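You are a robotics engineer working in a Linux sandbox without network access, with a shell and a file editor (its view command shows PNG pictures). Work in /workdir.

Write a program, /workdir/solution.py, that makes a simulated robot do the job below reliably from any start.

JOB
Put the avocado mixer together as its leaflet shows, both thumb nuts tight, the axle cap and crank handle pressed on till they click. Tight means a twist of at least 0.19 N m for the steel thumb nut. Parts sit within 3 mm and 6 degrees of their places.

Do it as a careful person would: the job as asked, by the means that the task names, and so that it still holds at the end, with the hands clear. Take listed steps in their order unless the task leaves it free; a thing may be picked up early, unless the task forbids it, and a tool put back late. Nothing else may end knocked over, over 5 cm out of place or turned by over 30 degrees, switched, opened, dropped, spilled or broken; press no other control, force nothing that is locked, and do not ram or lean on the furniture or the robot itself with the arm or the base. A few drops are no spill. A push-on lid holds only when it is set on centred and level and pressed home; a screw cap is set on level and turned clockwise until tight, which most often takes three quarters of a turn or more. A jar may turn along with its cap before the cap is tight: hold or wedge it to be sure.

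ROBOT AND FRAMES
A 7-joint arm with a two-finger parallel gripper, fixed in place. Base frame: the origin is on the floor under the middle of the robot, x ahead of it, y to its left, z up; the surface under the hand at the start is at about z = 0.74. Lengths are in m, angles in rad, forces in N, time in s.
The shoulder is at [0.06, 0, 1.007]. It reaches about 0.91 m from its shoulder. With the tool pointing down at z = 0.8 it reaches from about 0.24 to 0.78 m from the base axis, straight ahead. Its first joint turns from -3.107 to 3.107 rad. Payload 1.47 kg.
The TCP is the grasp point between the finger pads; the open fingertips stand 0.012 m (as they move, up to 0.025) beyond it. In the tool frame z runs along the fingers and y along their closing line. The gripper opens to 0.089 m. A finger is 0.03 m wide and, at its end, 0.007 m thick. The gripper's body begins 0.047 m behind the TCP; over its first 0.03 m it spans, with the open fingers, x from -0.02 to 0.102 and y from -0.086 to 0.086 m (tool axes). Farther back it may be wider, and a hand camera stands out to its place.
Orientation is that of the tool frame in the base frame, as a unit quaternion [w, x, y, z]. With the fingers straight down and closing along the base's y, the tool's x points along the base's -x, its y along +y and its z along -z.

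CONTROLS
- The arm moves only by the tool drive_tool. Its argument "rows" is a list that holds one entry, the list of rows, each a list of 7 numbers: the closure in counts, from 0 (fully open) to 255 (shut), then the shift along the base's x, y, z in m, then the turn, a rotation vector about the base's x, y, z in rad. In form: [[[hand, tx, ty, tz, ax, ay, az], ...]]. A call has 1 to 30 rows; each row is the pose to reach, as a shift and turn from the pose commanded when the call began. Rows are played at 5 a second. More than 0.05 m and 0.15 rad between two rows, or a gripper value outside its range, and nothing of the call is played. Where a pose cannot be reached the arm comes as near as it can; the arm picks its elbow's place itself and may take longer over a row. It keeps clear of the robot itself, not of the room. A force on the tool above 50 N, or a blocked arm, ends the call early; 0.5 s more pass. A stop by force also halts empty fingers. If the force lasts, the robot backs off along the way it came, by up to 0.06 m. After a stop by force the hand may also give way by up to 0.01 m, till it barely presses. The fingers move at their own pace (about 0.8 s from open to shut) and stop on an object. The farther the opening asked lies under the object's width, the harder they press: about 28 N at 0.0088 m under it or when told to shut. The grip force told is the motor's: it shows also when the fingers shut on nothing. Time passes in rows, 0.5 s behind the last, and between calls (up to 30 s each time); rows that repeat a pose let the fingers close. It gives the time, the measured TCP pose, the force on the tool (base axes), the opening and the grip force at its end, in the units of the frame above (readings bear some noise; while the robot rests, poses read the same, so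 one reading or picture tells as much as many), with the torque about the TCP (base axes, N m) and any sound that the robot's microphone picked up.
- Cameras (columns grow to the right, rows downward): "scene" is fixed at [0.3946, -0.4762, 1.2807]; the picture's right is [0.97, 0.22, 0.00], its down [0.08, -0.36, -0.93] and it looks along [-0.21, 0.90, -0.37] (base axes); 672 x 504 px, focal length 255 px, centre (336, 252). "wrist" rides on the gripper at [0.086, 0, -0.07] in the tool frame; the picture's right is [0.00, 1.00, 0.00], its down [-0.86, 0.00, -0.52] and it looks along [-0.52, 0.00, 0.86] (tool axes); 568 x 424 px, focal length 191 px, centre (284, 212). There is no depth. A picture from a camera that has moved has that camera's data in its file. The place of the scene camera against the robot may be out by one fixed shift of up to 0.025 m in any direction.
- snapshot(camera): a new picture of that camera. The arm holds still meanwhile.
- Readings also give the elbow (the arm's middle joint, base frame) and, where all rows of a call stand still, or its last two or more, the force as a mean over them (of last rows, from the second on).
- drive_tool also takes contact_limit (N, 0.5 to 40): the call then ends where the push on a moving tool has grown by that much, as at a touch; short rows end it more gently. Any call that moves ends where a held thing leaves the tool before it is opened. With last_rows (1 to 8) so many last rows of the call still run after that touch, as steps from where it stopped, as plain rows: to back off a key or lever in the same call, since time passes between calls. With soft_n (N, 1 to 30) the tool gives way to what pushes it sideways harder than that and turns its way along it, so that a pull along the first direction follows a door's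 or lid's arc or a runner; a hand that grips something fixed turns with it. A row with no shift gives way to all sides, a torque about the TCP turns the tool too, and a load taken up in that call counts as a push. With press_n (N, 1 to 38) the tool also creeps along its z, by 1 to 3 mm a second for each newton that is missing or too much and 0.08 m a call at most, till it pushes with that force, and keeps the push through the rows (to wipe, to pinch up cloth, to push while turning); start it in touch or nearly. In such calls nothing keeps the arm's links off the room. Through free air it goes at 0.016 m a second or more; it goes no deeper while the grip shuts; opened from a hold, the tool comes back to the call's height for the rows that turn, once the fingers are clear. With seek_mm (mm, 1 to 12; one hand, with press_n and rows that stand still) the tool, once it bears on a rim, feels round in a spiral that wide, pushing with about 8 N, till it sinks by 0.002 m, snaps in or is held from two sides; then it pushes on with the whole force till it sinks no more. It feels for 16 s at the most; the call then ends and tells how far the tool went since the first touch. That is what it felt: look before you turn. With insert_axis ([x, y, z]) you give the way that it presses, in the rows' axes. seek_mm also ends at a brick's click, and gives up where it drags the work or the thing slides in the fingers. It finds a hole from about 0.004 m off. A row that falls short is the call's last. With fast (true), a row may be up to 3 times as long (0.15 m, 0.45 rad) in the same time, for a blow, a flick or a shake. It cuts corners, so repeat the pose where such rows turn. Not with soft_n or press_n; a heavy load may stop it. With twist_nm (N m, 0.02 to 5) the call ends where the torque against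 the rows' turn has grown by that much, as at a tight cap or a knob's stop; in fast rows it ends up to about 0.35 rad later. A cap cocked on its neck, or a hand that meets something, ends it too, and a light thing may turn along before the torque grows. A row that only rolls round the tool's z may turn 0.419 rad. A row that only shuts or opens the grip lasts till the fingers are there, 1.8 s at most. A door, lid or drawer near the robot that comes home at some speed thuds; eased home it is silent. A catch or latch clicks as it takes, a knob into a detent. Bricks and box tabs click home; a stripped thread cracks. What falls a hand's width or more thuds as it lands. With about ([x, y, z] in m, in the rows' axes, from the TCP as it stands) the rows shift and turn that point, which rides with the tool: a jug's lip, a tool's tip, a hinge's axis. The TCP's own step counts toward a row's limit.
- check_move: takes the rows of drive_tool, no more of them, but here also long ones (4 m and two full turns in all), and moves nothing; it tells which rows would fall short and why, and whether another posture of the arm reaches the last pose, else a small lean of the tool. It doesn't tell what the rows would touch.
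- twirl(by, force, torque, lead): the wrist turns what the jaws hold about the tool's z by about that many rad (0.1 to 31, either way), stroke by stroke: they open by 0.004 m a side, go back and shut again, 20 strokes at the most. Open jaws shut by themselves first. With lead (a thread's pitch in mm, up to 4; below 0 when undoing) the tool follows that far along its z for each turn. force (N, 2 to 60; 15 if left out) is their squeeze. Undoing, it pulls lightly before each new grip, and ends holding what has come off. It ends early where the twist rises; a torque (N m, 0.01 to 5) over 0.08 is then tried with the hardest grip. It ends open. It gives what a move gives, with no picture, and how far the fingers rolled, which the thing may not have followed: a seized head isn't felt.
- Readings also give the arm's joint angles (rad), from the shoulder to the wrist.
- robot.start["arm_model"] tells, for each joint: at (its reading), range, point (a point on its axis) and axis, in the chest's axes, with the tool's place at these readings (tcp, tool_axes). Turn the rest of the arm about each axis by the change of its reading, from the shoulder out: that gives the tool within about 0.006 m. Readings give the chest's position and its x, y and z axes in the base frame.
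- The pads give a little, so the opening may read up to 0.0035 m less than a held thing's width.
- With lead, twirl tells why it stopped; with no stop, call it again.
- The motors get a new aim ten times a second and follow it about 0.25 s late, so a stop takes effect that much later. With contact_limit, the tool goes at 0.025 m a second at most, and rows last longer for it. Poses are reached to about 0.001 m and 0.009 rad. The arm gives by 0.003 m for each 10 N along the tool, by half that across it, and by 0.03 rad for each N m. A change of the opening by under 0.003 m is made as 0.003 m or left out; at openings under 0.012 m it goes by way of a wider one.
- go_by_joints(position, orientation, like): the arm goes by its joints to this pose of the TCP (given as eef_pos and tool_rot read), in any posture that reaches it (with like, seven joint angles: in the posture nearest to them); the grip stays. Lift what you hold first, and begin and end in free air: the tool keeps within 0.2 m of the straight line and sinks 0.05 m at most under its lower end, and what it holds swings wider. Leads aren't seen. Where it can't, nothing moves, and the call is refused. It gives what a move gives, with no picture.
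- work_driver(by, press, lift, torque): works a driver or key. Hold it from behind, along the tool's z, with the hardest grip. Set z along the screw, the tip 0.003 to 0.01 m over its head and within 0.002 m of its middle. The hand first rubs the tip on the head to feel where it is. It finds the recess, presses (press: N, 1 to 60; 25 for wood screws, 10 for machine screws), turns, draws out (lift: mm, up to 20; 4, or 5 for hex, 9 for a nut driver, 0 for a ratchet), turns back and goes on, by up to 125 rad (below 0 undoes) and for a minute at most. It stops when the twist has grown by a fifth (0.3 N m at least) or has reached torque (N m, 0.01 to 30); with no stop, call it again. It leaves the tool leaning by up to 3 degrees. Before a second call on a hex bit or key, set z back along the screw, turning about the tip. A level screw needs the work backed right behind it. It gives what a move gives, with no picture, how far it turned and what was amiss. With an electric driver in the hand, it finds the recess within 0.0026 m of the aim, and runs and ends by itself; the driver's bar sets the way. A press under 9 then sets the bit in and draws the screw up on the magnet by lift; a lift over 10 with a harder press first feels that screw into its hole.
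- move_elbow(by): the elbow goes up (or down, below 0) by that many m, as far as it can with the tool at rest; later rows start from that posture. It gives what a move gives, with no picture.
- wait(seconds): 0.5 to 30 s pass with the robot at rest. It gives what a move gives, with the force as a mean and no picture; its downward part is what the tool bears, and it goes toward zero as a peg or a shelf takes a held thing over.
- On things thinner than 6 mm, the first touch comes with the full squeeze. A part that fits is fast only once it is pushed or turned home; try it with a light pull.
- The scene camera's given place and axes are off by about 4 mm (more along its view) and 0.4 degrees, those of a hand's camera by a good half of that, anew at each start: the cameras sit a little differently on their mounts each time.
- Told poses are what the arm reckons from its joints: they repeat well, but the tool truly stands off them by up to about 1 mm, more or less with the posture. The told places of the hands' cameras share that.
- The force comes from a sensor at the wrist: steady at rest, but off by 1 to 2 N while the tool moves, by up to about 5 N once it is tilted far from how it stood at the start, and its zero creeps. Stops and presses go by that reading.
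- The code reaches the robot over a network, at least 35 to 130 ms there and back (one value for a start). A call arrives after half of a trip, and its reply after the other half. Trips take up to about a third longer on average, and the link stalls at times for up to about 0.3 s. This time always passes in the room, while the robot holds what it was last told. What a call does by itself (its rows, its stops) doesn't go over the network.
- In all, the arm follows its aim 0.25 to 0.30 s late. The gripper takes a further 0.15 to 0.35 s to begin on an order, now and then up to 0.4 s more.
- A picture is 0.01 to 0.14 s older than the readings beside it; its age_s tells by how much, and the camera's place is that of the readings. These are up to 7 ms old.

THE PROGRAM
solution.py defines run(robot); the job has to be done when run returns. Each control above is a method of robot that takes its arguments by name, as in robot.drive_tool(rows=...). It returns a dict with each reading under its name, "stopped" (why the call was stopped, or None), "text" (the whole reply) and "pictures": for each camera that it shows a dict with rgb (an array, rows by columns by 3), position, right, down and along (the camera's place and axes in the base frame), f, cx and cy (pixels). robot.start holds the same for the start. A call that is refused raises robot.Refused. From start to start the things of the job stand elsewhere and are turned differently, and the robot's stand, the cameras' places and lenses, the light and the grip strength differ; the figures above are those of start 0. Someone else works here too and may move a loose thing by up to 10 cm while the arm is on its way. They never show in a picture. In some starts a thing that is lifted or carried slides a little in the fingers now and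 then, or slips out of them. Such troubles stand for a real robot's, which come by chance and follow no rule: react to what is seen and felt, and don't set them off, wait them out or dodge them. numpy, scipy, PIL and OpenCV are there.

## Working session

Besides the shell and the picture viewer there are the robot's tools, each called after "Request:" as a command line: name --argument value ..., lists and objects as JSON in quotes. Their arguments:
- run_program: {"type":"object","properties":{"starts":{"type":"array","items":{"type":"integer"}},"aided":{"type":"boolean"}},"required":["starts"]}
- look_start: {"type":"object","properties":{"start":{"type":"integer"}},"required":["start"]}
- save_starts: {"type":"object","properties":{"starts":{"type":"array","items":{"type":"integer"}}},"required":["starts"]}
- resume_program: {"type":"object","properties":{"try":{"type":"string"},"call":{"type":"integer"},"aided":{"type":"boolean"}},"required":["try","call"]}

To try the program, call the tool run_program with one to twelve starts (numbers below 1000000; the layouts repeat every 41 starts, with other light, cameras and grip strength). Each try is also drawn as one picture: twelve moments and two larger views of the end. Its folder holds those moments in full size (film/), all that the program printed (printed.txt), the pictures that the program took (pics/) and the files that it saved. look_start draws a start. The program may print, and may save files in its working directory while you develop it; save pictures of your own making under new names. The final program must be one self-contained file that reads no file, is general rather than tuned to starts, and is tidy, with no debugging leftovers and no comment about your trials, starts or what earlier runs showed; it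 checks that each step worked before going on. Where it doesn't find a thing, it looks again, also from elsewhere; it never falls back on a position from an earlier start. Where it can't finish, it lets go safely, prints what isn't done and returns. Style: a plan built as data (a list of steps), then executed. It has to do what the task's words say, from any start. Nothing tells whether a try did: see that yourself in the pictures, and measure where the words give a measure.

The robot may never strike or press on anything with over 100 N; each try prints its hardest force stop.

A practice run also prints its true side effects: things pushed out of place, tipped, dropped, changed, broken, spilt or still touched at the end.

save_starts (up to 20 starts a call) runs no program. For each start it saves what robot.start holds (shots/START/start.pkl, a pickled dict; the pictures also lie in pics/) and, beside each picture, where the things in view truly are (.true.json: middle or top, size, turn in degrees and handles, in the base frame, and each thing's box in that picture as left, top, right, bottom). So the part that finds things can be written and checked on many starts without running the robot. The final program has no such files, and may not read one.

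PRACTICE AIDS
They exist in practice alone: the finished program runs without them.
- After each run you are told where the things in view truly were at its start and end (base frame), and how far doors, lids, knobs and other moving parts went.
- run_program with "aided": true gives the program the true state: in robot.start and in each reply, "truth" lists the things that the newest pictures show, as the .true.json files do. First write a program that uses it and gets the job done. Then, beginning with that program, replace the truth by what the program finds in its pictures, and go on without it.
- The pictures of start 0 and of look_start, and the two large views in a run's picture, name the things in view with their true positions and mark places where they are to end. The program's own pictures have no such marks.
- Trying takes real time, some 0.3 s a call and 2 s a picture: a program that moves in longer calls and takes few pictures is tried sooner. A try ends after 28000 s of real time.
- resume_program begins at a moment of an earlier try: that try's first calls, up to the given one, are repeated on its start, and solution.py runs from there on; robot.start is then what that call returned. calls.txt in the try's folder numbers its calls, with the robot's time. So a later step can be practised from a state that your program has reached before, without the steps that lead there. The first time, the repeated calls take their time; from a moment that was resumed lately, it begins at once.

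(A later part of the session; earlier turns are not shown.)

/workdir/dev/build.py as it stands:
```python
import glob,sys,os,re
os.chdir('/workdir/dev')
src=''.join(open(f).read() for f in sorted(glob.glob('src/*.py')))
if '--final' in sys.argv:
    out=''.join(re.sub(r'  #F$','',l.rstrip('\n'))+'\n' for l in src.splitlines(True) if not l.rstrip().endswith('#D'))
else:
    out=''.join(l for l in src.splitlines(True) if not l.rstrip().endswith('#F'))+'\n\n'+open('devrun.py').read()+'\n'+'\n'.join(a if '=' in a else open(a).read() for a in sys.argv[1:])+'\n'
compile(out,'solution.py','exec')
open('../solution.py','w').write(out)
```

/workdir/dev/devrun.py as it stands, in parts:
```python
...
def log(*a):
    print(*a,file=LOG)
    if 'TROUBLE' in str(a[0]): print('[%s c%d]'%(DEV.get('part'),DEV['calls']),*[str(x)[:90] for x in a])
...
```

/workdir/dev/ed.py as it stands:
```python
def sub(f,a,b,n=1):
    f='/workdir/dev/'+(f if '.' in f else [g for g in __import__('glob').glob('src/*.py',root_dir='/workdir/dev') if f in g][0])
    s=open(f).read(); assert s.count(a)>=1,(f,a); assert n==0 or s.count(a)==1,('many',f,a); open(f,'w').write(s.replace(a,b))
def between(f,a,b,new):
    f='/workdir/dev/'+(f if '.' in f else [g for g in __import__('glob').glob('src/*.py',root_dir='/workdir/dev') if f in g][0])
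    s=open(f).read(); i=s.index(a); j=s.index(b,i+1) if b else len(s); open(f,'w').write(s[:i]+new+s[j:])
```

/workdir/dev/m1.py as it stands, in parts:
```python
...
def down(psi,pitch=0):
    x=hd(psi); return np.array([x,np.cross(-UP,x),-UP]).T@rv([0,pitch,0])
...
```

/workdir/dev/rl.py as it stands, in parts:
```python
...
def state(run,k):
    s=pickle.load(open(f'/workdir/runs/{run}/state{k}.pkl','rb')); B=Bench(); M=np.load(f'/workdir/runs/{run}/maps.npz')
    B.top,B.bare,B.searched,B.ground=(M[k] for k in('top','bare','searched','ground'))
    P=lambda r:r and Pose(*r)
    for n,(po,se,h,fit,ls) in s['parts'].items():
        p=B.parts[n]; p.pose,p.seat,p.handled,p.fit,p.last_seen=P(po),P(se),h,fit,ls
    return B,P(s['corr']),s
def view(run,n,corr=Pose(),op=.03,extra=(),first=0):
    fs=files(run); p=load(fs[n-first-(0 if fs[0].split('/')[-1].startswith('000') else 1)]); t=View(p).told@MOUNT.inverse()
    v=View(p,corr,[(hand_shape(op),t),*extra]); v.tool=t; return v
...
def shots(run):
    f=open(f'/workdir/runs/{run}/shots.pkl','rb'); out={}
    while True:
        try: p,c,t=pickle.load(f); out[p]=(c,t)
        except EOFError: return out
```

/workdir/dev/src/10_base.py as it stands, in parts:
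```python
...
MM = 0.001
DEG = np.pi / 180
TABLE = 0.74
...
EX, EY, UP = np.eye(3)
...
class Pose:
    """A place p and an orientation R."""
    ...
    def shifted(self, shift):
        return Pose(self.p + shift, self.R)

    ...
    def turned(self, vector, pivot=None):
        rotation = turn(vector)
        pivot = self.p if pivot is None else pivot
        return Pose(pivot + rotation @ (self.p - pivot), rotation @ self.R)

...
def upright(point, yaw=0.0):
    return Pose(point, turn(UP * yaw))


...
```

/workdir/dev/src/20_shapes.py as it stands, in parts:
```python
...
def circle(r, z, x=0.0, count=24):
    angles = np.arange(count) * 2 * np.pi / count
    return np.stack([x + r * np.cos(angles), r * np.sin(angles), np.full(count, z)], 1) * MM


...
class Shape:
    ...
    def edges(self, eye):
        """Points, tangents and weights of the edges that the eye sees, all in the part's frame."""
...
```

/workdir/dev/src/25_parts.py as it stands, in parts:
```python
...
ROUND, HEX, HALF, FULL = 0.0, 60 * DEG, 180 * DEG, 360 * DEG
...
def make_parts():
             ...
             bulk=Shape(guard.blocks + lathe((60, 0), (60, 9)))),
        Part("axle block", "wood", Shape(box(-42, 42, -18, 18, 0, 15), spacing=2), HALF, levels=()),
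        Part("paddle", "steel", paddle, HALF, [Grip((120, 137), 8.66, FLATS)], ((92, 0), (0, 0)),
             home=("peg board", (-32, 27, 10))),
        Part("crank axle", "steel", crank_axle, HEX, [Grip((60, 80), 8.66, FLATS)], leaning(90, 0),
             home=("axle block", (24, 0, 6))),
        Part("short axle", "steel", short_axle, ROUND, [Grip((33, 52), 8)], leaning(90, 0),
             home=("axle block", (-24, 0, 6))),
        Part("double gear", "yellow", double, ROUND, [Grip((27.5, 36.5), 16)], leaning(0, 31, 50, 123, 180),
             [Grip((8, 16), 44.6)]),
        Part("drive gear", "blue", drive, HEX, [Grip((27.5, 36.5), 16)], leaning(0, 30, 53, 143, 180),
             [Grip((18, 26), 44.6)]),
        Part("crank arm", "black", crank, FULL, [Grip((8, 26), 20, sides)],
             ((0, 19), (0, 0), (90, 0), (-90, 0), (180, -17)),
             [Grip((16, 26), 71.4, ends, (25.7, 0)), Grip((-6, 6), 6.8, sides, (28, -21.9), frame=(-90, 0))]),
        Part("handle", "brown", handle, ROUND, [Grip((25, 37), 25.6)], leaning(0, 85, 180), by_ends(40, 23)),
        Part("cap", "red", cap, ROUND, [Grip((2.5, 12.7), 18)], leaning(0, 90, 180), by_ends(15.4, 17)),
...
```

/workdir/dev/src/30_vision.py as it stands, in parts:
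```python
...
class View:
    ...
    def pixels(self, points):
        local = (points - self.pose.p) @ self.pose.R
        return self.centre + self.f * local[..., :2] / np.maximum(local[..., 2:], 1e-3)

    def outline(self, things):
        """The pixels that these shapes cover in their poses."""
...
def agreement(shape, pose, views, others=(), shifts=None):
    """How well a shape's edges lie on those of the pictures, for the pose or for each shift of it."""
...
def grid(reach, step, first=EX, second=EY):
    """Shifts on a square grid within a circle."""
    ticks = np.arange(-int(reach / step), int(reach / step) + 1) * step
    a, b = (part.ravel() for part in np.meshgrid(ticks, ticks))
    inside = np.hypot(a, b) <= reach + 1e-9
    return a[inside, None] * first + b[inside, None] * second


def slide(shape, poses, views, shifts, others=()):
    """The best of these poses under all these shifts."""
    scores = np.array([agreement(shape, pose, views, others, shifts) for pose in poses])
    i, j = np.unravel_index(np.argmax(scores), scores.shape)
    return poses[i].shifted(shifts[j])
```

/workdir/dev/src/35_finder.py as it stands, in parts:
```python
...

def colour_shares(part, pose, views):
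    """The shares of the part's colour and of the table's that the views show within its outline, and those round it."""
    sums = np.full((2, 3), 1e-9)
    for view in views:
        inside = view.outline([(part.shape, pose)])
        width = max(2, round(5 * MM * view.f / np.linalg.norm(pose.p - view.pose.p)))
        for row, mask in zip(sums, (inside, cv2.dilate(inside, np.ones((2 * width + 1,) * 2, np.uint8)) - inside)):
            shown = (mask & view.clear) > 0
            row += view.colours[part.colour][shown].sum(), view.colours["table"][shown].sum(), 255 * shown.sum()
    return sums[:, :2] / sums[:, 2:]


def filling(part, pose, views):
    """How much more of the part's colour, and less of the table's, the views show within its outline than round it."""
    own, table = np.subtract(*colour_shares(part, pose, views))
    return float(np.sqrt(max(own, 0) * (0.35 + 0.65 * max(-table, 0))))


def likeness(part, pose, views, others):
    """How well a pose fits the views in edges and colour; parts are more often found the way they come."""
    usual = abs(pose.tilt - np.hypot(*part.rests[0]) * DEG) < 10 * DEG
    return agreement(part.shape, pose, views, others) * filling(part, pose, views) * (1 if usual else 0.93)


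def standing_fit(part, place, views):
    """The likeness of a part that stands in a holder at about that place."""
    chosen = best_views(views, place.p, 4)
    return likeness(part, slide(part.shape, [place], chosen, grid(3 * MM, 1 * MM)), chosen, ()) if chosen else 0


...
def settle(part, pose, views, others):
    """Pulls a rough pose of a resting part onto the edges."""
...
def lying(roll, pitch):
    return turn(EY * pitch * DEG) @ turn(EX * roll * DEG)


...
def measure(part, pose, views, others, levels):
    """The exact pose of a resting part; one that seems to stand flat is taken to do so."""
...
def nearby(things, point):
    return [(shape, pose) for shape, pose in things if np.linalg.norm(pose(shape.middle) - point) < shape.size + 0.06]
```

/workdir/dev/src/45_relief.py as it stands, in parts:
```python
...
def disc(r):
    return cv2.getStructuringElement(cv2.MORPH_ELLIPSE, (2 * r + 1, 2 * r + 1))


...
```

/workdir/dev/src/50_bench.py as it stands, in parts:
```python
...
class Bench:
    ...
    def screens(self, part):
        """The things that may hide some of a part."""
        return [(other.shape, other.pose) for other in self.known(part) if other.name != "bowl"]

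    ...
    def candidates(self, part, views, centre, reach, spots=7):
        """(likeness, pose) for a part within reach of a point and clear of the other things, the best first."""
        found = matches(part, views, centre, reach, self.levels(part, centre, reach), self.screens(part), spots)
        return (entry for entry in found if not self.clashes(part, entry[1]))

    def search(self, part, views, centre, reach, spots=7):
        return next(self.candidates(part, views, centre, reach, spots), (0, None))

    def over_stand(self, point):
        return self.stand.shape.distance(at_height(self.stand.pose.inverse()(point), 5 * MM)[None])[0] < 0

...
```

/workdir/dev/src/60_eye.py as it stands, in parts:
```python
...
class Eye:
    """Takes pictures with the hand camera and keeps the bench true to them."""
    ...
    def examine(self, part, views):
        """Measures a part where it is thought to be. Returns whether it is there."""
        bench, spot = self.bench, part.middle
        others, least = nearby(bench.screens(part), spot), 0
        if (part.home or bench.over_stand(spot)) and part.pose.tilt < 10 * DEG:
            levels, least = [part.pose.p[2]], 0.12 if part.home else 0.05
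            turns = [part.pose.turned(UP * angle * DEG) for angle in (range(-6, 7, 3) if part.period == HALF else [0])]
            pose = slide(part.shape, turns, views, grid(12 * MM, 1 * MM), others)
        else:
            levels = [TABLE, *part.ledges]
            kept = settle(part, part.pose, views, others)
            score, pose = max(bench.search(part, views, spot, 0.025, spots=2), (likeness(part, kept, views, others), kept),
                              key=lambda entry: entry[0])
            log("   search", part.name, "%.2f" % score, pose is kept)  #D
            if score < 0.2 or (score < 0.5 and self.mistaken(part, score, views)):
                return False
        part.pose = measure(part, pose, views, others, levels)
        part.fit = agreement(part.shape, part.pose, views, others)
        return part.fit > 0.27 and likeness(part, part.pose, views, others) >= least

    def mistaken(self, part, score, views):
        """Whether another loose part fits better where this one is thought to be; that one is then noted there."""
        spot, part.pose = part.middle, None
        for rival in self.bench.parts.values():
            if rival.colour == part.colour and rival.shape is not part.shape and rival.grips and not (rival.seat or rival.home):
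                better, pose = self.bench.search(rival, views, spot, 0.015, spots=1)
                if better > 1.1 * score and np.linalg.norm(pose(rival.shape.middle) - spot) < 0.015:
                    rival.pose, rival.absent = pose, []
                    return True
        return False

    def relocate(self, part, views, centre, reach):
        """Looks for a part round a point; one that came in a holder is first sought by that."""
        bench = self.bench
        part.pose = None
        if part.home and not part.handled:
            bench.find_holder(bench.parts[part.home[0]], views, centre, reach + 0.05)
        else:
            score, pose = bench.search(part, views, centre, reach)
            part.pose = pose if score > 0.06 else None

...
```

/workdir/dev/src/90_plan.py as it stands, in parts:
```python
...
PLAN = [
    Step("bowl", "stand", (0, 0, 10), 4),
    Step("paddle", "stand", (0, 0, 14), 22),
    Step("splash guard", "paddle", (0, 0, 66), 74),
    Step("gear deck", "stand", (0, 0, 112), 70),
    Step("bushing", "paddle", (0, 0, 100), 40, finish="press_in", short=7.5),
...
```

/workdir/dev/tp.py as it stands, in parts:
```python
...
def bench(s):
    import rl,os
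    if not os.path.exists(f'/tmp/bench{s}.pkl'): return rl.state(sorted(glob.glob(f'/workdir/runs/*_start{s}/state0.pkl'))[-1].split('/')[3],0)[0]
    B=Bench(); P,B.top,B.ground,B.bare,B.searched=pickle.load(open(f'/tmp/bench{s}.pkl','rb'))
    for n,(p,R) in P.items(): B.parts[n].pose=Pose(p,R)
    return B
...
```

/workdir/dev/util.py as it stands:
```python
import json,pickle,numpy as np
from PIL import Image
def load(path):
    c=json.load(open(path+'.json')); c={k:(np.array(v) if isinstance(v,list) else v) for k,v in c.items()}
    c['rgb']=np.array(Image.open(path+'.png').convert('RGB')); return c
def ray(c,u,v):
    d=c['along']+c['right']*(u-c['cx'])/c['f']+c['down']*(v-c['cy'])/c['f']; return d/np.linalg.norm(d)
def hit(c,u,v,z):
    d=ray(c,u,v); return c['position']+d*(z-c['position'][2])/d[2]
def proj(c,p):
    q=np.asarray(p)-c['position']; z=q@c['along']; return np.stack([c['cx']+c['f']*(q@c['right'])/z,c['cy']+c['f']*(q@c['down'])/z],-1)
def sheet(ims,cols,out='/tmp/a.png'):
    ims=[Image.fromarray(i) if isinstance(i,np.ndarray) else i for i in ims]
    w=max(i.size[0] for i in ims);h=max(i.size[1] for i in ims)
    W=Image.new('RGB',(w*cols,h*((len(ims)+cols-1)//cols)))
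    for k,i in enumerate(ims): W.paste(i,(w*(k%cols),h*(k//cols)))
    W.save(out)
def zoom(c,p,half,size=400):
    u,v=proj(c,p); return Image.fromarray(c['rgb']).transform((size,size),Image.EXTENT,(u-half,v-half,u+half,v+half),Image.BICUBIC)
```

View /tmp/w.png

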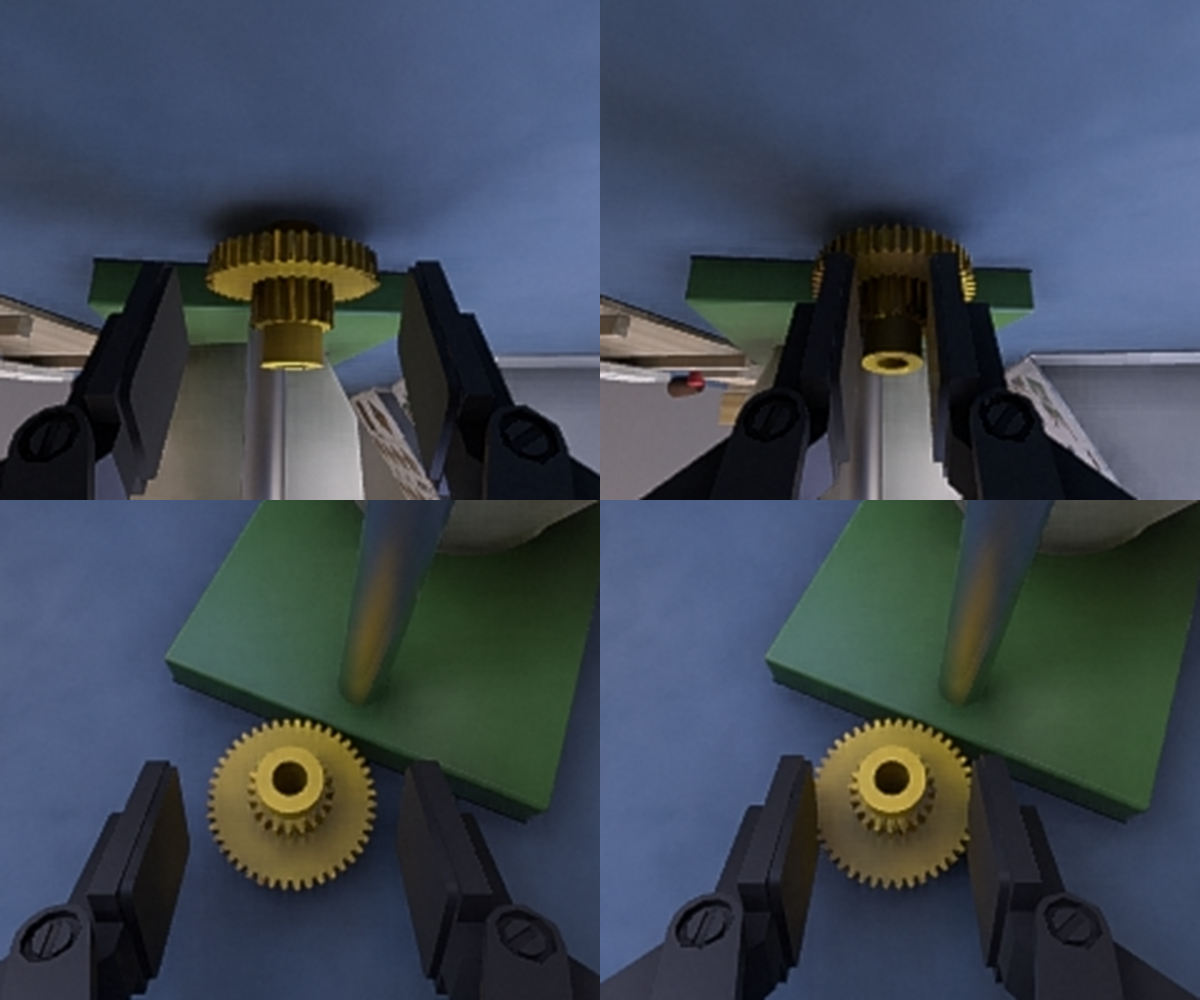

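```bash
cd /workdir/dev; cat > w1.py <<'EOF'
from rl import *
run='025_start13'
B,corr,s=state(run,8); part=B.parts['double gear']; print('RES',s['pics'],part.pose.tilt/DEG,part.middle)
op=(89.5-.353*s['closure'])*MM
V=[view(run,n,corr,op) for n in (s['pics']+1,s['pics']+2)]
others=nearby(B.screens(part),part.middle)
mid=np.array([.478,.508,.75825])
ims=[]
for R in (np.eye(3),lying(0,180)):
    p=Pose(mid-R@part.shape.middle,R); p=settle(part,p,V,others); q=measure(part,p,V,others,[TABLE])
    print('RES',[round(x,2) for x in (agreement(part.shape,p,V,others),filling(part,p,V),agreement(part.shape,q,V,others))],[round(agreement(part.shape,p,[v],others),2) for v in V],((p(part.shape.middle)-mid)/MM).round(1))
    for v in V:
        c=v.pixels(mid).astype(int); im=cv2.resize(v.smooth[c[1]-35:c[1]+35,c[0]-35:c[0]+35].astype(np.uint8),None,fx=7,fy=7,interpolation=cv2.INTER_CUBIC)
        pts,_,_=v.edges(part.shape,p,others)
        for x in v.pixels(p(pts)): cv2.circle(im,tuple(((x-c+35.5)*7).astype(int).tolist()),1,(255,0,0),-1)
        ims.append(im)
for v in V: print('RES',(v.pose.p-mid).round(3))
cv2.imwrite('/tmp/w.png',np.vstack([np.hstack(ims[:2]),np.hstack(ims[2:])])[...,::-1])
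EOF
python w1.py | grep RES; python - <<'EOF'
import glob,json,collections
C=collections.Counter()
for f in glob.glob('/workdir/shots/*/pics/*.true.json'):
    d=json.load(open(f)); d=d if isinstance(d,list) else d.get('things',d)
    for t in d: C[t['name'],t.get('tilt')]+=1
print(len(glob.glob('/workdir/shots/*')),sorted(C.items(),key=str))
EOF
grep -h "located" /workdir/runs/02[45]_*/log.txt | grep -oE 'tilt [0-9]+/[0-9A-Za-z]+' | sort | uniq -c | sort -rn | head -40 | tr '\n' ';'
```

```text
RES 78 0.0 [0.47876077 0.50806415 0.75825   ]
RES [np.float64(0.6), 0.88, np.float64(0.6)] [np.float64(0.68), np.float64(0.55)] [0.3 0.  0. ]
RES [np.float64(0.68), 0.86, np.float64(0.68)] [np.float64(0.72), np.float64(0.65)] [ 0.3  0.1 -0. ]
RES [0.006 0.057 0.272]
RES [ 0.    -0.001  0.144]
20 [(('brass bushing', 0), 40), (('crank arm', 19), 32), (('crank arm', 28), 2), (('crank arm', 90), 6), (('crank axle', 0), 40), (('double gear', 0), 36), (('double gear', 3), 2), (('double gear', 46), 2), (('drive gear', 0), 38), (('drive gear', 54), 2), (('gear deck', 0), 38), (('gear deck', 5), 2), (('mashing paddle', 0), 40), (('mixer bowl', 0), 40), (('mixer stand', 0), 40), (('short axle', 0), 38), (('small gear', 0), 34), (('small gear', 97), 2), (('spacer sleeve', 0), 80), (('splash guard', 0), 40), (('steel thumb nut', 0), 46), (('top plate', 0), 40)]
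    278 tilt 0/0;     14 tilt 19/19;      4 tilt 97/97;      3 tilt 180/0;      2 tilt 90/90;      2 tilt 54/54;      2 tilt 0/3;      1 tilt 91/90;      1 tilt 89/90;      1 tilt 8/0;      1 tilt 5/5;      1 tilt 5/0;      1 tilt 47/46;      1 tilt 34/34;      1 tilt 3/0;      1 tilt 21/28;      1 tilt 2/0;      1 tilt 180/180;      1 tilt 18/19;      1 tilt 142/142;      1 tilt 1/0;
```

View /tmp/w.png

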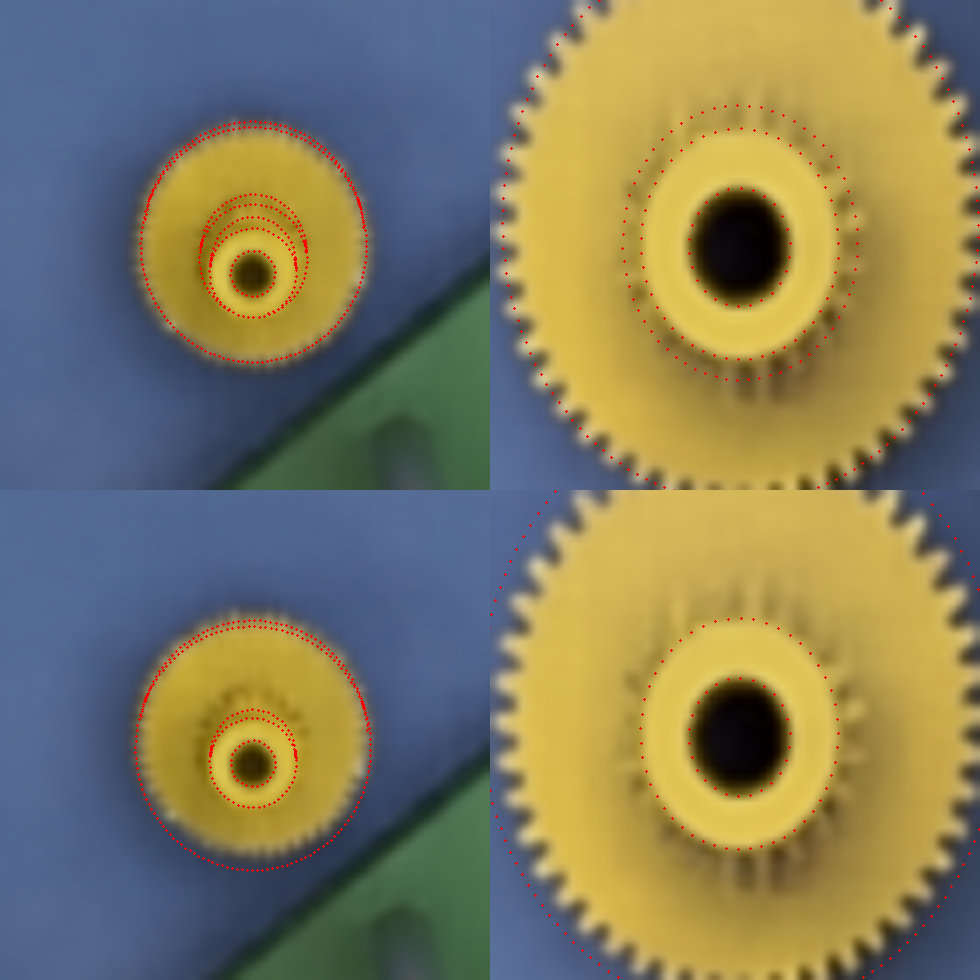

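```bash
cd /workdir/dev; cat > rank1.py <<'EOF'
from rl import *
import re,os
def bands(part,pose,views,w):
    s=np.full((2,2),1e-9)
    for v in views:
        ins=v.outline([(part.shape,pose)]); k=max(1,round(w*MM*v.f/np.linalg.norm(pose.p-v.pose.p))); ker=disc(k)
        for row,m in zip(s,(ins-cv2.erode(ins,ker),cv2.dilate(ins,ker)-ins)):
            sh=(m&v.clear)>0; row+=v.colours[part.colour][sh].sum(),255*sh.sum()
    return s[0,0]/s[0,1]-s[1,0]/s[1,1]
out=[]
for run in sys.argv[2:]:
    k=None
    for l in open(f'/workdir/runs/{run}/log.txt'):
        m=re.match(r'== (\d+) ',l)
        if m: k=int(m[1])
        m=re.match(r'\s+located c\d+ p(\d+) \[(.*?)\].*tilt (\d+)/(\d+)',l)
        if not m or k is None: continue
        B,corr,s=state(run,k); part=B.parts[PLAN[k].part]
        if len(part.rests)<2 or part.home: continue
        n=int(m[1]); spot=np.array(m[2].split(),float); part.pose=None; part.handled=n>s['pics']+2
        op=max((89.5-.353*s['closure'])*MM,0) if not part.handled else .03
        V=[view(run,i,corr,op) for i in (n-1,n)]
        C=[(sc,p.tilt/DEG,bands(part,p,V,2),bands(part,p,V,3)) for sc,p in B.candidates(part,V,spot,.025,2)]
        out.append((run,part.name,n,int(m[4]),C))
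pickle.dump(out,open(sys.argv[1],'wb'))
EOF
(python rank1.py /tmp/r1.pkl $(ls ../runs | grep '^024') >/dev/null 2>/tmp/e1 & python rank1.py /tmp/r2.pkl $(ls ../runs | grep '^025') >/dev/null 2>/tmp/e2; wait); tail -3 /tmp/e1 /tmp/e2
cat > rank2.py <<'EOF'
import pickle,numpy as np
E=pickle.load(open('/tmp/r1.pkl','rb'))+pickle.load(open('/tmp/r2.pkl','rb'))
print(len(E))
for name,f in dict(old=lambda c:c[0],b2=lambda c:c[0]*max(c[2],.05),b3=lambda c:c[0]*max(c[3],.05),s2=lambda c:c[0]*max(c[2],.05)**.5,p2=lambda c:c[0]*(.2+max(c[2],0))).items():
    R=[]
    for run,part,n,t,C in E:
        good=[f(c) for c in C if abs(c[1]-t)<12 or ('sleeve' in part and abs(180-c[1]-t)<12)]; bad=[(f(c),round(c[1])) for c in C if f(c) not in good]
        R.append((max(good,default=0)/max(bad,default=(1e-3,))[0],run[2:3]+'_'+run[9:],part,t,max(bad,default=(0,0))[1]))
    R.sort(); print(name,sum(r[0]<1 for r in R),sum(r[0]<1.1 for r in R),[('%.2f'%r[0],)+r[1:] for r in R[:9]])
EOF
python rank2.py
```

```text
169
old 5 15 [('0.00', '4_11', 'second nut', 0, 81), ('0.00', '4_11', 'second nut', 0, 88), ('0.94', '5_13', 'double gear', 0, 180), ('0.98', '5_13', 'double gear', 0, 180), ('0.98', '5_13', 'double gear', 0, 180), ('1.02', '5_19', 'double gear', 0, 180), ('1.03', '5_11', 'crank arm', 28, 5), ('1.04', '5_17', 'double gear', 0, 180), ('1.04', '4_10', 'double gear', 0, 180)]
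b2 4 8 [('0.00', '4_11', 'second nut', 0, 88), ('0.00', '4_11', 'second nut', 0, 90), ('0.22', '4_6', 'drive gear', 0, 180), ('0.28', '5_11', 'crank arm', 28, 168), ('1.05', '4_6', 'crank arm', 19, 169), ('1.07', '4_7', 'double gear', 3, 180), ('1.07', '4_10', 'double gear', 0, 180), ('1.07', '4_12', 'crank arm', 19, 4), ('1.36', '5_19', 'bushing', 0, 180)]
b3 4 5 [('0.00', '4_11', 'second nut', 0, 88), ('0.00', '4_11', 'second nut', 0, 180), ('0.39', '5_11', 'crank arm', 28, 168), ('0.46', '4_6', 'drive gear', 0, 180), ('1.01', '4_12', 'crank arm', 19, 4), ('1.18', '4_10', 'double gear', 0, 180), ('1.35', '5_15', 'drive gear', 0, 180), ('1.40', '5_13', 'double gear', 0, 180), ('1.44', '4_9', 'small gear', 0, 180)]
s2 4 6 [('0.00', '4_11', 'second nut', 0, 81), ('0.00', '4_11', 'second nut', 0, 88), ('0.48', '4_6', 'drive gear', 0, 180), ('0.49', '5_11', 'crank arm', 28, 168), ('1.06', '4_7', 'double gear', 3, 180), ('1.09', '4_10', 'double gear', 0, 180), ('1.16', '4_12', 'crank arm', 19, 4), ('1.18', '4_6', 'crank arm', 19, 169), ('1.32', '5_15', 'drive gear', 0, 180)]
p2 4 6 [('0.00', '4_11', 'second nut', 0, 81), ('0.00', '4_11', 'second nut', 0, 88), ('0.44', '4_6', 'drive gear', 0, 180), ('0.48', '5_11', 'crank arm', 28, 168), ('1.06', '4_7', 'double gear', 3, 180), ('1.08', '4_10', 'double gear', 0, 180), ('1.13', '4_12', 'crank arm', 19, 4), ('1.20', '4_6', 'crank arm', 19, 169), ('1.39', '5_15', 'drive gear', 0, 180)]tail: option used in invalid context -- 3
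```

```bash
cd /workdir/dev; python - <<'EOF'
import pickle,numpy as np
E=pickle.load(open('/tmp/r1.pkl','rb'))+pickle.load(open('/tmp/r2.pkl','rb'))
for run,part,n,t,C in E:
    if (run,part) in (('024_start6','drive gear'),('025_start11','crank arm'),('024_start12','crank arm'),('024_start10','double gear'),('024_start11','second nut'),('025_start15','drive gear'),('024_start6','crank arm')) or t>100: print(run,part,n,t,[np.round(c,2).tolist() for c in C][:5])
import collections
S=collections.defaultdict(list)
for run,part,n,t,C in E:
    g=[c for c in C if abs(c[1]-t)<12]
    if g: S[part].append(g[0][3])
for p,v in S.items(): print(p,np.sort(v)[[0,1,2,len(v)//2,-1]].round(2))
EOF
grep -n -B3 -A3 "located.*p$(python -c 'print("")')" /dev/null; grep -A12 "== 9 drive gear" /workdir/runs/024_start6/log.txt | cut -c1-150
```

```text
024_start10 double gear 69 0 [[0.39, 0.0, 0.6, 0.77], [0.37, 180.0, 0.1, 0.3], [0.35, 180.0, 0.62, 0.72], [0.28, 0.0, 0.25, 0.38], [0.17, 27.06, 0.33, 0.55]]
024_start11 second nut 115 0 [[0.79, 0.0, 0.8, 0.88], [0.46, 180.0, 0.71, 0.8], [0.22, 84.93, 0.46, 0.52], [0.17, 87.51, 0.35, 0.41]]
024_start11 second nut 118 0 [[0.73, 0.0, 0.78, 0.84], [0.41, 180.0, 0.59, 0.75], [0.17, 89.94, 0.36, 0.45], [0.13, 93.98, 0.36, 0.46]]
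024_start11 second nut 124 0 [[0.33, 87.67, 0.32, 0.35], [0.18, 83.1, 0.21, 0.25], [0.17, 180.0, 0.15, 0.19], [0.15, 95.29, 0.22, 0.23], [0.09, 90.47, 0.21, 0.27]]
024_start11 second nut 127 0 [[0.12, 80.82, 0.13, 0.16], [0.1, 180.0, 0.18, 0.26], [0.09, 91.31, 0.13, 0.19], [0.09, 90.27, 0.21, 0.26], [0.08, 180.0, 0.1, 0.11]]
024_start12 crank arm 107 19 [[0.32, 19.37, 0.39, 0.42], [0.26, 4.34, 0.46, 0.53], [0.2, 160.87, 0.38, 0.46], [0.18, 158.53, 0.32, 0.37], [0.16, 17.84, 0.23, 0.33]]
024_start6 drive gear 71 0 [[0.31, 0.0, 0.12, 0.3], [0.29, 180.0, 0.56, 0.7], [0.2, 19.4, 0.08, 0.14], [0.18, 21.1, 0.06, 0.11], [0.13, 49.34, 0.15, 0.31]]
024_start6 crank arm 107 19 [[0.36, 18.37, 0.13, 0.34], [0.27, 169.18, 0.17, 0.26], [0.23, 0.7, 0.08, 0.2], [0.18, 15.72, 0.05, 0.17], [0.16, 157.51, 0.17, 0.24]]
025_start11 crank arm 138 28 [[0.21, 21.71, -0.0, 0.03], [0.2, 5.49, 0.19, 0.25], [0.19, 4.01, 0.22, 0.25], [0.18, 168.14, 0.28, 0.33], [0.1, 17.16, 0.15, 0.24]]
025_start14 drive gear 85 180 [[0.4, 180.0, 0.74, 0.84], [0.38, 0.0, 0.14, 0.36], [0.31, 12.68, 0.1, 0.2], [0.29, 16.5, 0.13, 0.22], [0.15, 149.19, 0.37, 0.48]]
025_start14 drive gear 96 142 [[0.29, 144.11, 0.52, 0.63], [0.22, 39.14, 0.12, 0.17], [0.16, 0.0, 0.19, 0.24], [0.14, 180.0, 0.19, 0.26], [0.13, 54.56, 0.23, 0.37]]
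025_start15 drive gear 80 0 [[0.46, 0.0, 0.61, 0.76], [0.39, 180.0, 0.49, 0.67], [0.33, 11.39, 0.13, 0.24], [0.31, 13.77, 0.14, 0.24], [0.14, 48.71, 0.25, 0.39]]
bushing [0.58 0.6  0.61 0.67 0.75]
small gear [0.76 0.77 0.8  0.84 0.89]
double gear [0.49 0.64 0.68 0.75 0.85]
drive gear [0.3  0.63 0.71 0.79 0.86]
first sleeve [0.48 0.55 0.59 0.64 0.69]
second sleeve [0.38 0.5  0.57 0.63 0.7 ]
first nut [0.77 0.78 0.79 0.83 0.88]
second nut [0.74 0.77 0.8  0.83 0.88]
crank arm [0.03 0.27 0.29 0.58 0.67]
== 9 drive gear call 274 t=472 cpu=40
   search drive gear 0.31 False
   located c278 p71 [0.199 0.452 0.768] r 0.47 fit 0.60 ERR [-0.2 -0.7  0.2] tilt 0/0 dyaw 0.3
   plan drive gear 7 2.6 pitch 0 16 [ 0.  0. 32.] roll -17 -52
   there? 0.45 of 0.45, fit 0.60 [0. 0. 0.]
   picked w 16.0 [ 0.   0.  -0.3] [ 0.7 -0.5 -0. ]
   hold 0.44 0.41 [0. 0. 0.] [0. 0. 0.]
   in hand c285 p73 ERR [-0.2  0.3  1. ] tilt 0/1 dyaw 1.1
   stand stayed? 0.52 of 0.47
   gap -0.1 [0.3 0.4] [0.5 0.4 0.8] clicks 0
   stand jump 0.7 fit 0.49
   seated? 0.37 0.37 [-0.1 -0.2 -1.1] [-0.2 -0.1 -0.2] tilt 0.7
   seat c294 p75 ERR [-0.5 -0.7  0.2] tilt 0/0 dyaw 0.1 stand ERR [-0.9 -0.6 -0. ] tilt 0/0 dyaw 0.2
```

```bash
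cd /workdir/dev; sed -i 's|        C=\[(sc,p.tilt/DEG.*|        O=nearby(B.screens(part),spot); P=[measure(part,p,V,O,[TABLE,*part.ledges]) for sc,p in list(B.candidates(part,V,spot,.025,2))[:4]]\n        C=[(likeness(part,p,V,O),p.tilt/DEG,bands(part,p,V,2),bands(part,p,V,3),p(part.shape.corners)[:,2].min()) for p in P]|' rank1.py
(python rank1.py /tmp/r1.pkl $(ls ../runs | grep '^024') >/dev/null 2>/tmp/e1 & python rank1.py /tmp/r2.pkl $(ls ../runs | grep '^025') >/dev/null 2>/tmp/e2; wait); cat /tmp/e1 /tmp/e2 | tail -n 3; python rank2.py; python - <<'EOF'
import pickle,numpy as np
E=pickle.load(open('/tmp/r1.pkl','rb'))+pickle.load(open('/tmp/r2.pkl','rb'))
for run,part,n,t,C in E:
    if (run,part) in (('024_start6','drive gear'),('025_start11','crank arm'),('024_start12','crank arm'),('024_start10','double gear')) or t>100: print(run,part,n,t,[np.round(c,3).tolist() for c in C][:5])
EOF
```

```text
169
old 5 17 [('0.00', '4_11', 'second nut', 0, 80), ('0.00', '4_11', 'second nut', 0, 87), ('0.94', '5_13', 'double gear', 0, 180), ('0.97', '5_13', 'double gear', 0, 180), ('0.98', '5_13', 'double gear', 0, 180), ('1.01', '5_17', 'double gear', 0, 174), ('1.02', '5_19', 'double gear', 0, 180), ('1.04', '4_10', 'double gear', 0, 180), ('1.04', '4_2', 'double gear', 0, 173)]
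b2 4 6 [('0.00', '4_11', 'second nut', 0, 87), ('0.00', '4_11', 'second nut', 0, 90), ('0.39', '4_6', 'drive gear', 0, 180), ('0.98', '4_6', 'crank arm', 19, 171), ('1.06', '4_10', 'double gear', 0, 180), ('1.07', '4_7', 'double gear', 3, 180), ('1.35', '4_12', 'bushing', 0, 171), ('1.38', '4_9', 'small gear', 0, 180), ('1.40', '5_15', 'bushing', 0, 168)]
b3 3 3 [('0.00', '4_11', 'second nut', 0, 87), ('0.00', '4_11', 'second nut', 0, 180), ('0.50', '4_6', 'drive gear', 0, 180), ('1.17', '4_10', 'double gear', 0, 180), ('1.37', '4_12', 'bushing', 0, 171), ('1.38', '4_9', 'small gear', 0, 180), ('1.38', '5_15', 'drive gear', 0, 180), ('1.39', '5_13', 'double gear', 0, 180), ('1.41', '4_12', 'crank arm', 19, 161)]
s2 3 5 [('0.00', '4_11', 'second nut', 0, 80), ('0.00', '4_11', 'second nut', 0, 87), ('0.63', '4_6', 'drive gear', 0, 180), ('1.07', '4_7', 'double gear', 3, 180), ('1.08', '4_10', 'double gear', 0, 180), ('1.12', '4_6', 'crank arm', 19, 171), ('1.32', '4_9', 'small gear', 0, 180), ('1.34', '5_13', 'double gear', 0, 180), ('1.36', '5_15', 'drive gear', 0, 180)]
p2 3 5 [('0.00', '4_11', 'second nut', 0, 80), ('0.00', '4_11', 'second nut', 0, 87), ('0.55', '4_6', 'drive gear', 0, 180), ('1.07', '4_7', 'double gear', 3, 180), ('1.07', '4_10', 'double gear', 0, 180), ('1.14', '4_6', 'crank arm', 19, 171), ('1.35', '4_9', 'small gear', 0, 180), ('1.40', '4_12', 'bushing', 0, 171), ('1.44', '4_12', 'crank arm', 19, 161)]
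024_start10 double gear 69 0 [[0.387, 0.0, 0.594, 0.766, 0.75], [0.373, 180.0, 0.1, 0.304, 0.75], [0.348, 180.0, 0.622, 0.724, 0.74], [0.386, 0.0, 0.592, 0.764, 0.75]]
024_start12 crank arm 107 19 [[0.328, 19.391, 0.371, 0.41, 0.739], [0.292, 9.876, 0.514, 0.566, 0.741], [0.218, 161.372, 0.464, 0.539, 0.735], [0.182, 159.609, 0.304, 0.357, 0.737]]
024_start6 drive gear 71 0 [[0.326, 0.0, 0.118, 0.306, 0.75], [0.312, 180.0, 0.565, 0.698, 0.75], [0.326, 0.0, 0.125, 0.308, 0.75], [0.314, 9.269, 0.219, 0.347, 0.749]]
025_start11 crank arm 138 28 [[0.399, 27.307, 0.285, 0.411, 0.741], [0.211, 6.658, 0.232, 0.267, 0.734], [0.21, 7.134, 0.23, 0.267, 0.735], [0.186, 166.761, 0.32, 0.357, 0.743]]
025_start14 drive gear 85 180 [[0.438, 180.0, 0.742, 0.834, 0.74], [0.416, 0.0, 0.145, 0.366, 0.74], [0.416, 0.0, 0.145, 0.366, 0.74], [0.414, 0.0, 0.142, 0.362, 0.74]]
025_start14 drive gear 96 142 [[0.408, 141.805, 0.771, 0.833, 0.738], [0.228, 38.606, 0.116, 0.17, 0.739], [0.154, 0.0, 0.176, 0.229, 0.74], [0.178, 173.294, 0.359, 0.455, 0.739]]
```

```bash
cd /workdir/dev; cat > w2.py <<'EOF'
from rl import *
run='024_start6'
B,corr,s=state(run,9); part=B.parts['drive gear']
op=(89.5-.353*s['closure'])*MM
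V=[view(run,n,corr,op) for n in (70,71,72)]
others=nearby(B.screens(part),part.middle)
mid=np.array([.199,.452,.76825])
print('RES',[t for t in shots(run)[71][1] if t['name']=='drive gear'])
ims=[]
for R in (np.eye(3),lying(0,180)):
    p=Pose(mid-R@part.shape.middle,R); p=measure(part,p,V[:2],others,[TABLE+.01])
    for v in V:
        c=v.pixels(mid).astype(int); src=v.smooth.astype(np.uint8) if R[2,2]>0 else np.dstack([v.colours['blue']]*3)
        im=cv2.resize(src[c[1]-55:c[1]+55,c[0]-55:c[0]+55],None,fx=4,fy=4,interpolation=cv2.INTER_CUBIC)
        pts,_,_=v.edges(part.shape,p,others)
        for x in v.pixels(p(pts)): cv2.circle(im,tuple(((x-c+55.5)*4).astype(int).tolist()),1,(255,0,0),-1)
        ims.append(im)
cv2.imwrite('/tmp/w.png',np.vstack([np.hstack(ims[:3]),np.hstack(ims[3:])])[...,::-1])
EOF
python w2.py | grep RES | cut -c1-300
```

```text
RES [{'name': 'drive gear', 'centre': [0.199, 0.453, 0.768], 'size': [0.042, 0.043, 0.036], 'yaw': 26.0, 'tilt': 0, 'foot_top_z': [0.75, 0.786]}]
```

View /tmp/w.png

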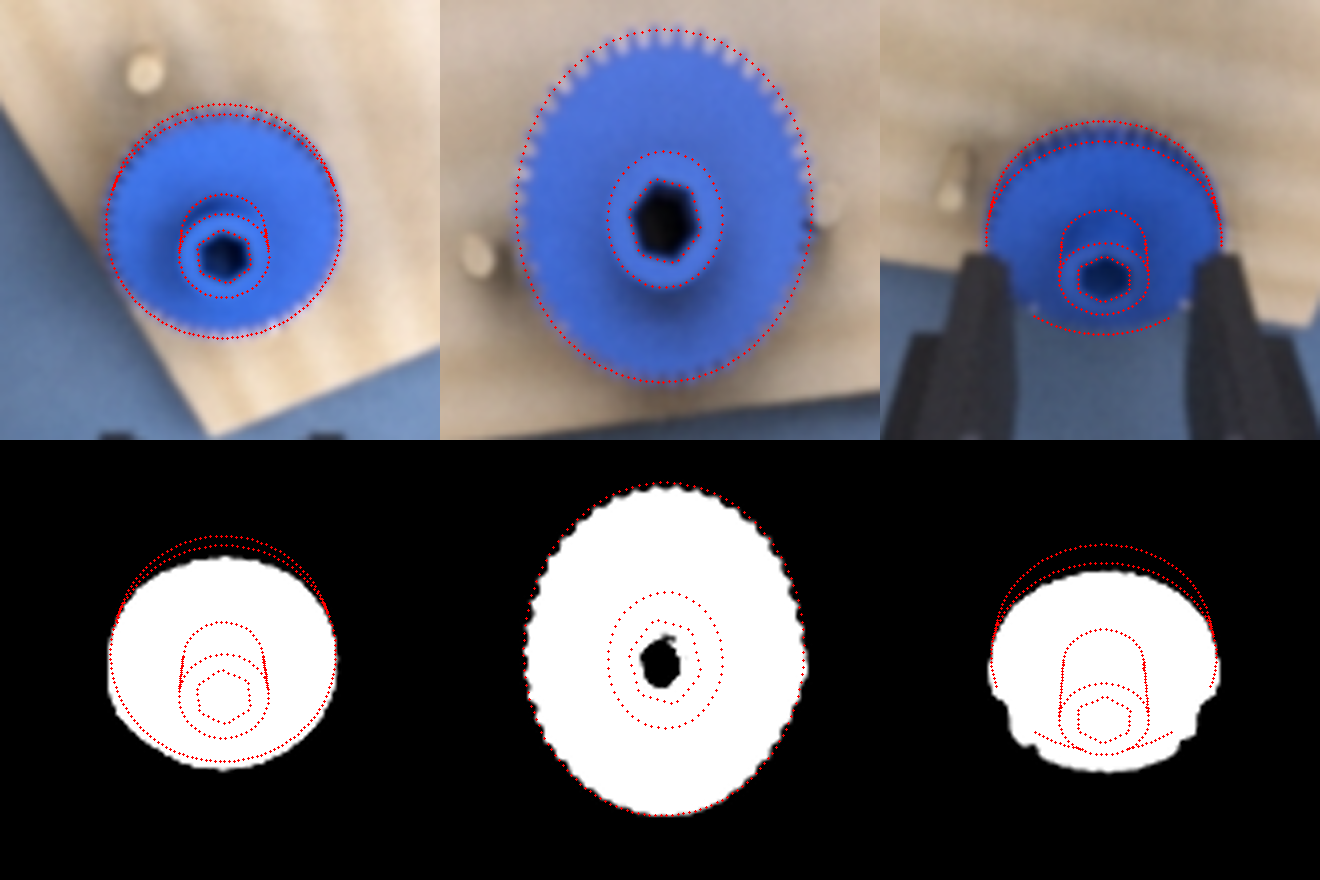

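```bash
cd /workdir/dev; cat > e3.py <<'EOF'
from ed import *
between('finder','def colour_shares(','def filling(','''def colour_shares(part, pose, views, inward=None, outward=5 * MM):
    """The shares of the part's colour and of the table's that the views show within its outline, or in a band that far
    inward of it, and those in a band outward of it."""
    sums = np.full((2, 3), 1e-9)
    for view in views:
        inside, scale = view.outline([(part.shape, pose)]), view.f / np.linalg.norm(pose.p - view.pose.p)
        core = cv2.erode(inside, disc(max(1, round(inward * scale)))) if inward else 0
        around = cv2.dilate(inside, disc(max(1, round(outward * scale))))
        for row, mask in zip(sums, (inside - core, around - inside)):
            shown = (mask & view.clear) > 0
            row += view.colours[part.colour][shown].sum(), view.colours["table"][shown].sum(), 255 * shown.sum()
    return sums[:, :2] / sums[:, 2:]


''')
sub('finder','''def standing_fit(''','''def close_likeness(part, pose, views, others):
    """A sharper likeness for near views, in which the part's colour ends at its outline. Parts hardly come upside down."""
    own = np.subtract(*colour_shares(part, pose, views, 3 * MM, 3 * MM))[0]
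    return likeness(part, pose, views, others) * max(own, 0.05) * (0.45 if pose.tilt > 110 * DEG and not part.handled else 1)


def standing_fit(''')
between('eye','''        others, least = nearby''','''    def mistaken(''','''        others = nearby(bench.screens(part), spot)
        if (part.home or bench.over_stand(spot)) and part.pose.tilt < 10 * DEG:
            turns = [part.pose.turned(UP * angle * DEG) for angle in (range(-6, 7, 3) if part.period == HALF else [0])]
            part.pose = measure(part, slide(part.shape, turns, views, grid(12 * MM, 1 * MM), others), views, others, [part.pose.p[2]])
            shown = likeness(part, part.pose, views, others) > (0.12 if part.home else 0.05)
        else:
            rough = [pose for _, pose in itertools.islice(bench.candidates(part, views, spot, 0.025, spots=2), 4)]
            poses = [measure(part, pose, views, others, [TABLE, *part.ledges]) for pose in (*rough, settle(part, part.pose, views, others))]
            part.pose = max(poses, key=lambda pose: close_likeness(part, pose, views, others))
            score = likeness(part, part.pose, views, others)
            log("   search", part.name, "%.2f" % score)  #D
            shown = score > 0.5 or (score > 0.2 and not self.mistaken(part, score, views))
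        part.fit = agreement(part.shape, part.pose, views, others)
        return shown and part.fit > 0.27

''')
between('eye','''        spot, part.pose = part.middle, None
        for rival''','''    def relocate(''','''        spot, kept, part.pose = part.middle, part.pose, None
        rivals = [rival for rival in self.bench.parts.values() if rival.colour == part.colour and rival.shape is not part.shape
                  and rival.grips and not (rival.seat or rival.home)]
        found = [(rival, *self.bench.search(rival, views, spot, 0.015, spots=1)) for rival in rivals]
        part.pose = kept
        for rival, better, pose in found:
            if better > 1.1 * score and np.linalg.norm(pose(rival.shape.middle) - spot) < 0.015:
                rival.pose, rival.absent = pose, []
                return True
        return False

''')
EOF
python e3.py; grep -n "def disc" -A3 src/*.py; python build.py; head -12 tf.py
cat > ex1.py <<'EOF'
from rl import *
import re,os
for run in sys.argv[1:]:
    k=None; SH=shots(run) if os.path.exists(f'/workdir/runs/{run}/shots.pkl') else {}
    for l in open(f'/workdir/runs/{run}/log.txt'):
        m=re.match(r'== (\d+) ',l)
        if m: k=int(m[1])
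        m=re.match(r'\s+located c\d+ p(\d+) \[(.*?)\].*fit (\S+) ERR \[(.*?)\] tilt (\d+)/(\d+)',l)
        if not m or k is None: continue
        B,corr,s=state(run,k); part=B.parts[PLAN[k].part]; n=int(m[1]); spot=np.array(m[2].split(),float)
        if not part.pose: part.pose=upright(spot-part.shape.middle,0)
        if n>s['pics']+2: part.handled=True; part.pose=part.pose.shifted(spot-part.middle)
        op=max((89.5-.353*s['closure'])*MM,0) if not part.handled else .03
        V=[view(run,i,corr,op) for i in (n-1,n)]; E=Eye.__new__(Eye); E.bench=B
        ok=E.examine(part,V); d=np.linalg.norm(part.middle-spot)/MM
        flag=not ok or d>2.2 or abs(part.pose.tilt/DEG-int(m[6]))>4
        print('BAD' if flag else 'GOOD',run,part.name,n,ok,'d %.1f'%d,'tilt %.0f was %s true %s'%(part.pose.tilt/DEG,m[5],m[6]),'fit %.2f was %s'%(part.fit,m[3]),'ERR was',m[4])
EOF
(python ex1.py $(ls ../runs | grep '^024') >/tmp/o1 2>&1 & python ex1.py $(ls ../runs | grep '^025') >/tmp/o2 2>&1; wait); cat /tmp/o1 /tmp/o2 | grep -c ^GOOD;  cat /tmp/o1 /tmp/o2 | grep -E '^BAD|Error'
```

```text
src/45_relief.py:5:def disc(r):
src/45_relief.py-6-    return cv2.getStructuringElement(cv2.MORPH_ELLIPSE, (2 * r + 1, 2 * r + 1))
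src/45_relief.py-7-
src/45_relief.py-8-
from util import *
import glob,cv2,sys,time
exec(''.join(open(f).read() for f in sorted(glob.glob('src/*.py'))))
from dimfit import overlay
def log(*a): print(*a)
MOUNT=Pose((.086,0,-.07),Rotation.from_matrix(np.array([[0,1,0],[-.857,0,-.515],[-.515,0,.857]]).T).as_matrix())
def views(run,op=.0888,pick=None):
    V=[]
    for f in sorted(glob.glob(f'../runs/{run}/pics/*wrist.png'))[pick or slice(None)]:
        p=load(f[:-4]); t=View(p).told@MOUNT.inverse(); V.append(View(p,Pose(),[(hand_shape(op),t)]))
    return V
TN={'stand':'mixer stand','bowl':'mixer bowl','paddle':'mashing paddle','bushing':'brass bushing','first sleeve':'spacer sleeve','second sleeve':'spacer sleeve','first nut':'steel thumb nut','second nut':'steel thumb nut','cap':'axle cap','handle':'crank handle'}
299
BAD 024_start1 crank axle 64 False d 0.6 tilt 0 was 0 true 3 fit 0.34 was 0.34 ERR was  61.6  51.3 -34.5
BAD 024_start1 crank axle 67 False d 0.4 tilt 0 was 0 true 0 fit 0.26 was 0.27 ERR was 37.3 30.2  6.5
BAD 024_start1 crank axle 70 False d 0.4 tilt 0 was 0 true 0 fit 0.28 was 0.30 ERR was 36.8 29.9  6.5
BAD 024_start1 crank axle 73 False d 1.4 tilt 1 was 0 true 0 fit 0.30 was 0.28 ERR was 37.  30.   6.5
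BAD 024_start12 crank arm 107 True d 5.6 tilt 9 was 19 true 19 fit 0.49 was 0.59 ERR was -2.1 -1.6 -0.5
BAD 024_start9 first nut 95 True d 0.6 tilt 8 was 8 true 0 fit 0.75 was 0.75 ERR was -0.1 -1.1 -0.2
BAD 025_start11 crank arm 138 True d 0.6 tilt 21 was 21 true 28 fit 0.52 was 0.52 ERR was -1.7 -2.1 -0. 
BAD 025_start14 top plate 128 False d 5.8 tilt 0 was 0 true 0 fit 0.25 was 0.73 ERR was  0.3 -0.2 -0.3
BAD 025_start4 paddle 36 False d 0.7 tilt 2 was 2 true 0 fit 0.34 was 0.34 ERR was  200.9 -246.3  -12.6
BAD 025_start4 paddle 39 False d 12.2 tilt 0 was 0 true 0 fit 0.33 was 0.34 ERR was  193.  -237.6  -12.4
BAD 025_start4 paddle 42 False d 10.7 tilt 0 was 0 true 0 fit 0.32 was 0.33 ERR was  183.3 -228.   -12.4
BAD 025_start4 paddle 45 False d 13.3 tilt 0 was 0 true 0 fit 0.33 was 0.35 ERR was  180.  -224.9  -12.4
BAD 025_start4 paddle 48 False d 0.5 tilt 0 was 0 true 0 fit 0.34 was 0.34 ERR was  174.3 -219.6  -12.4
```

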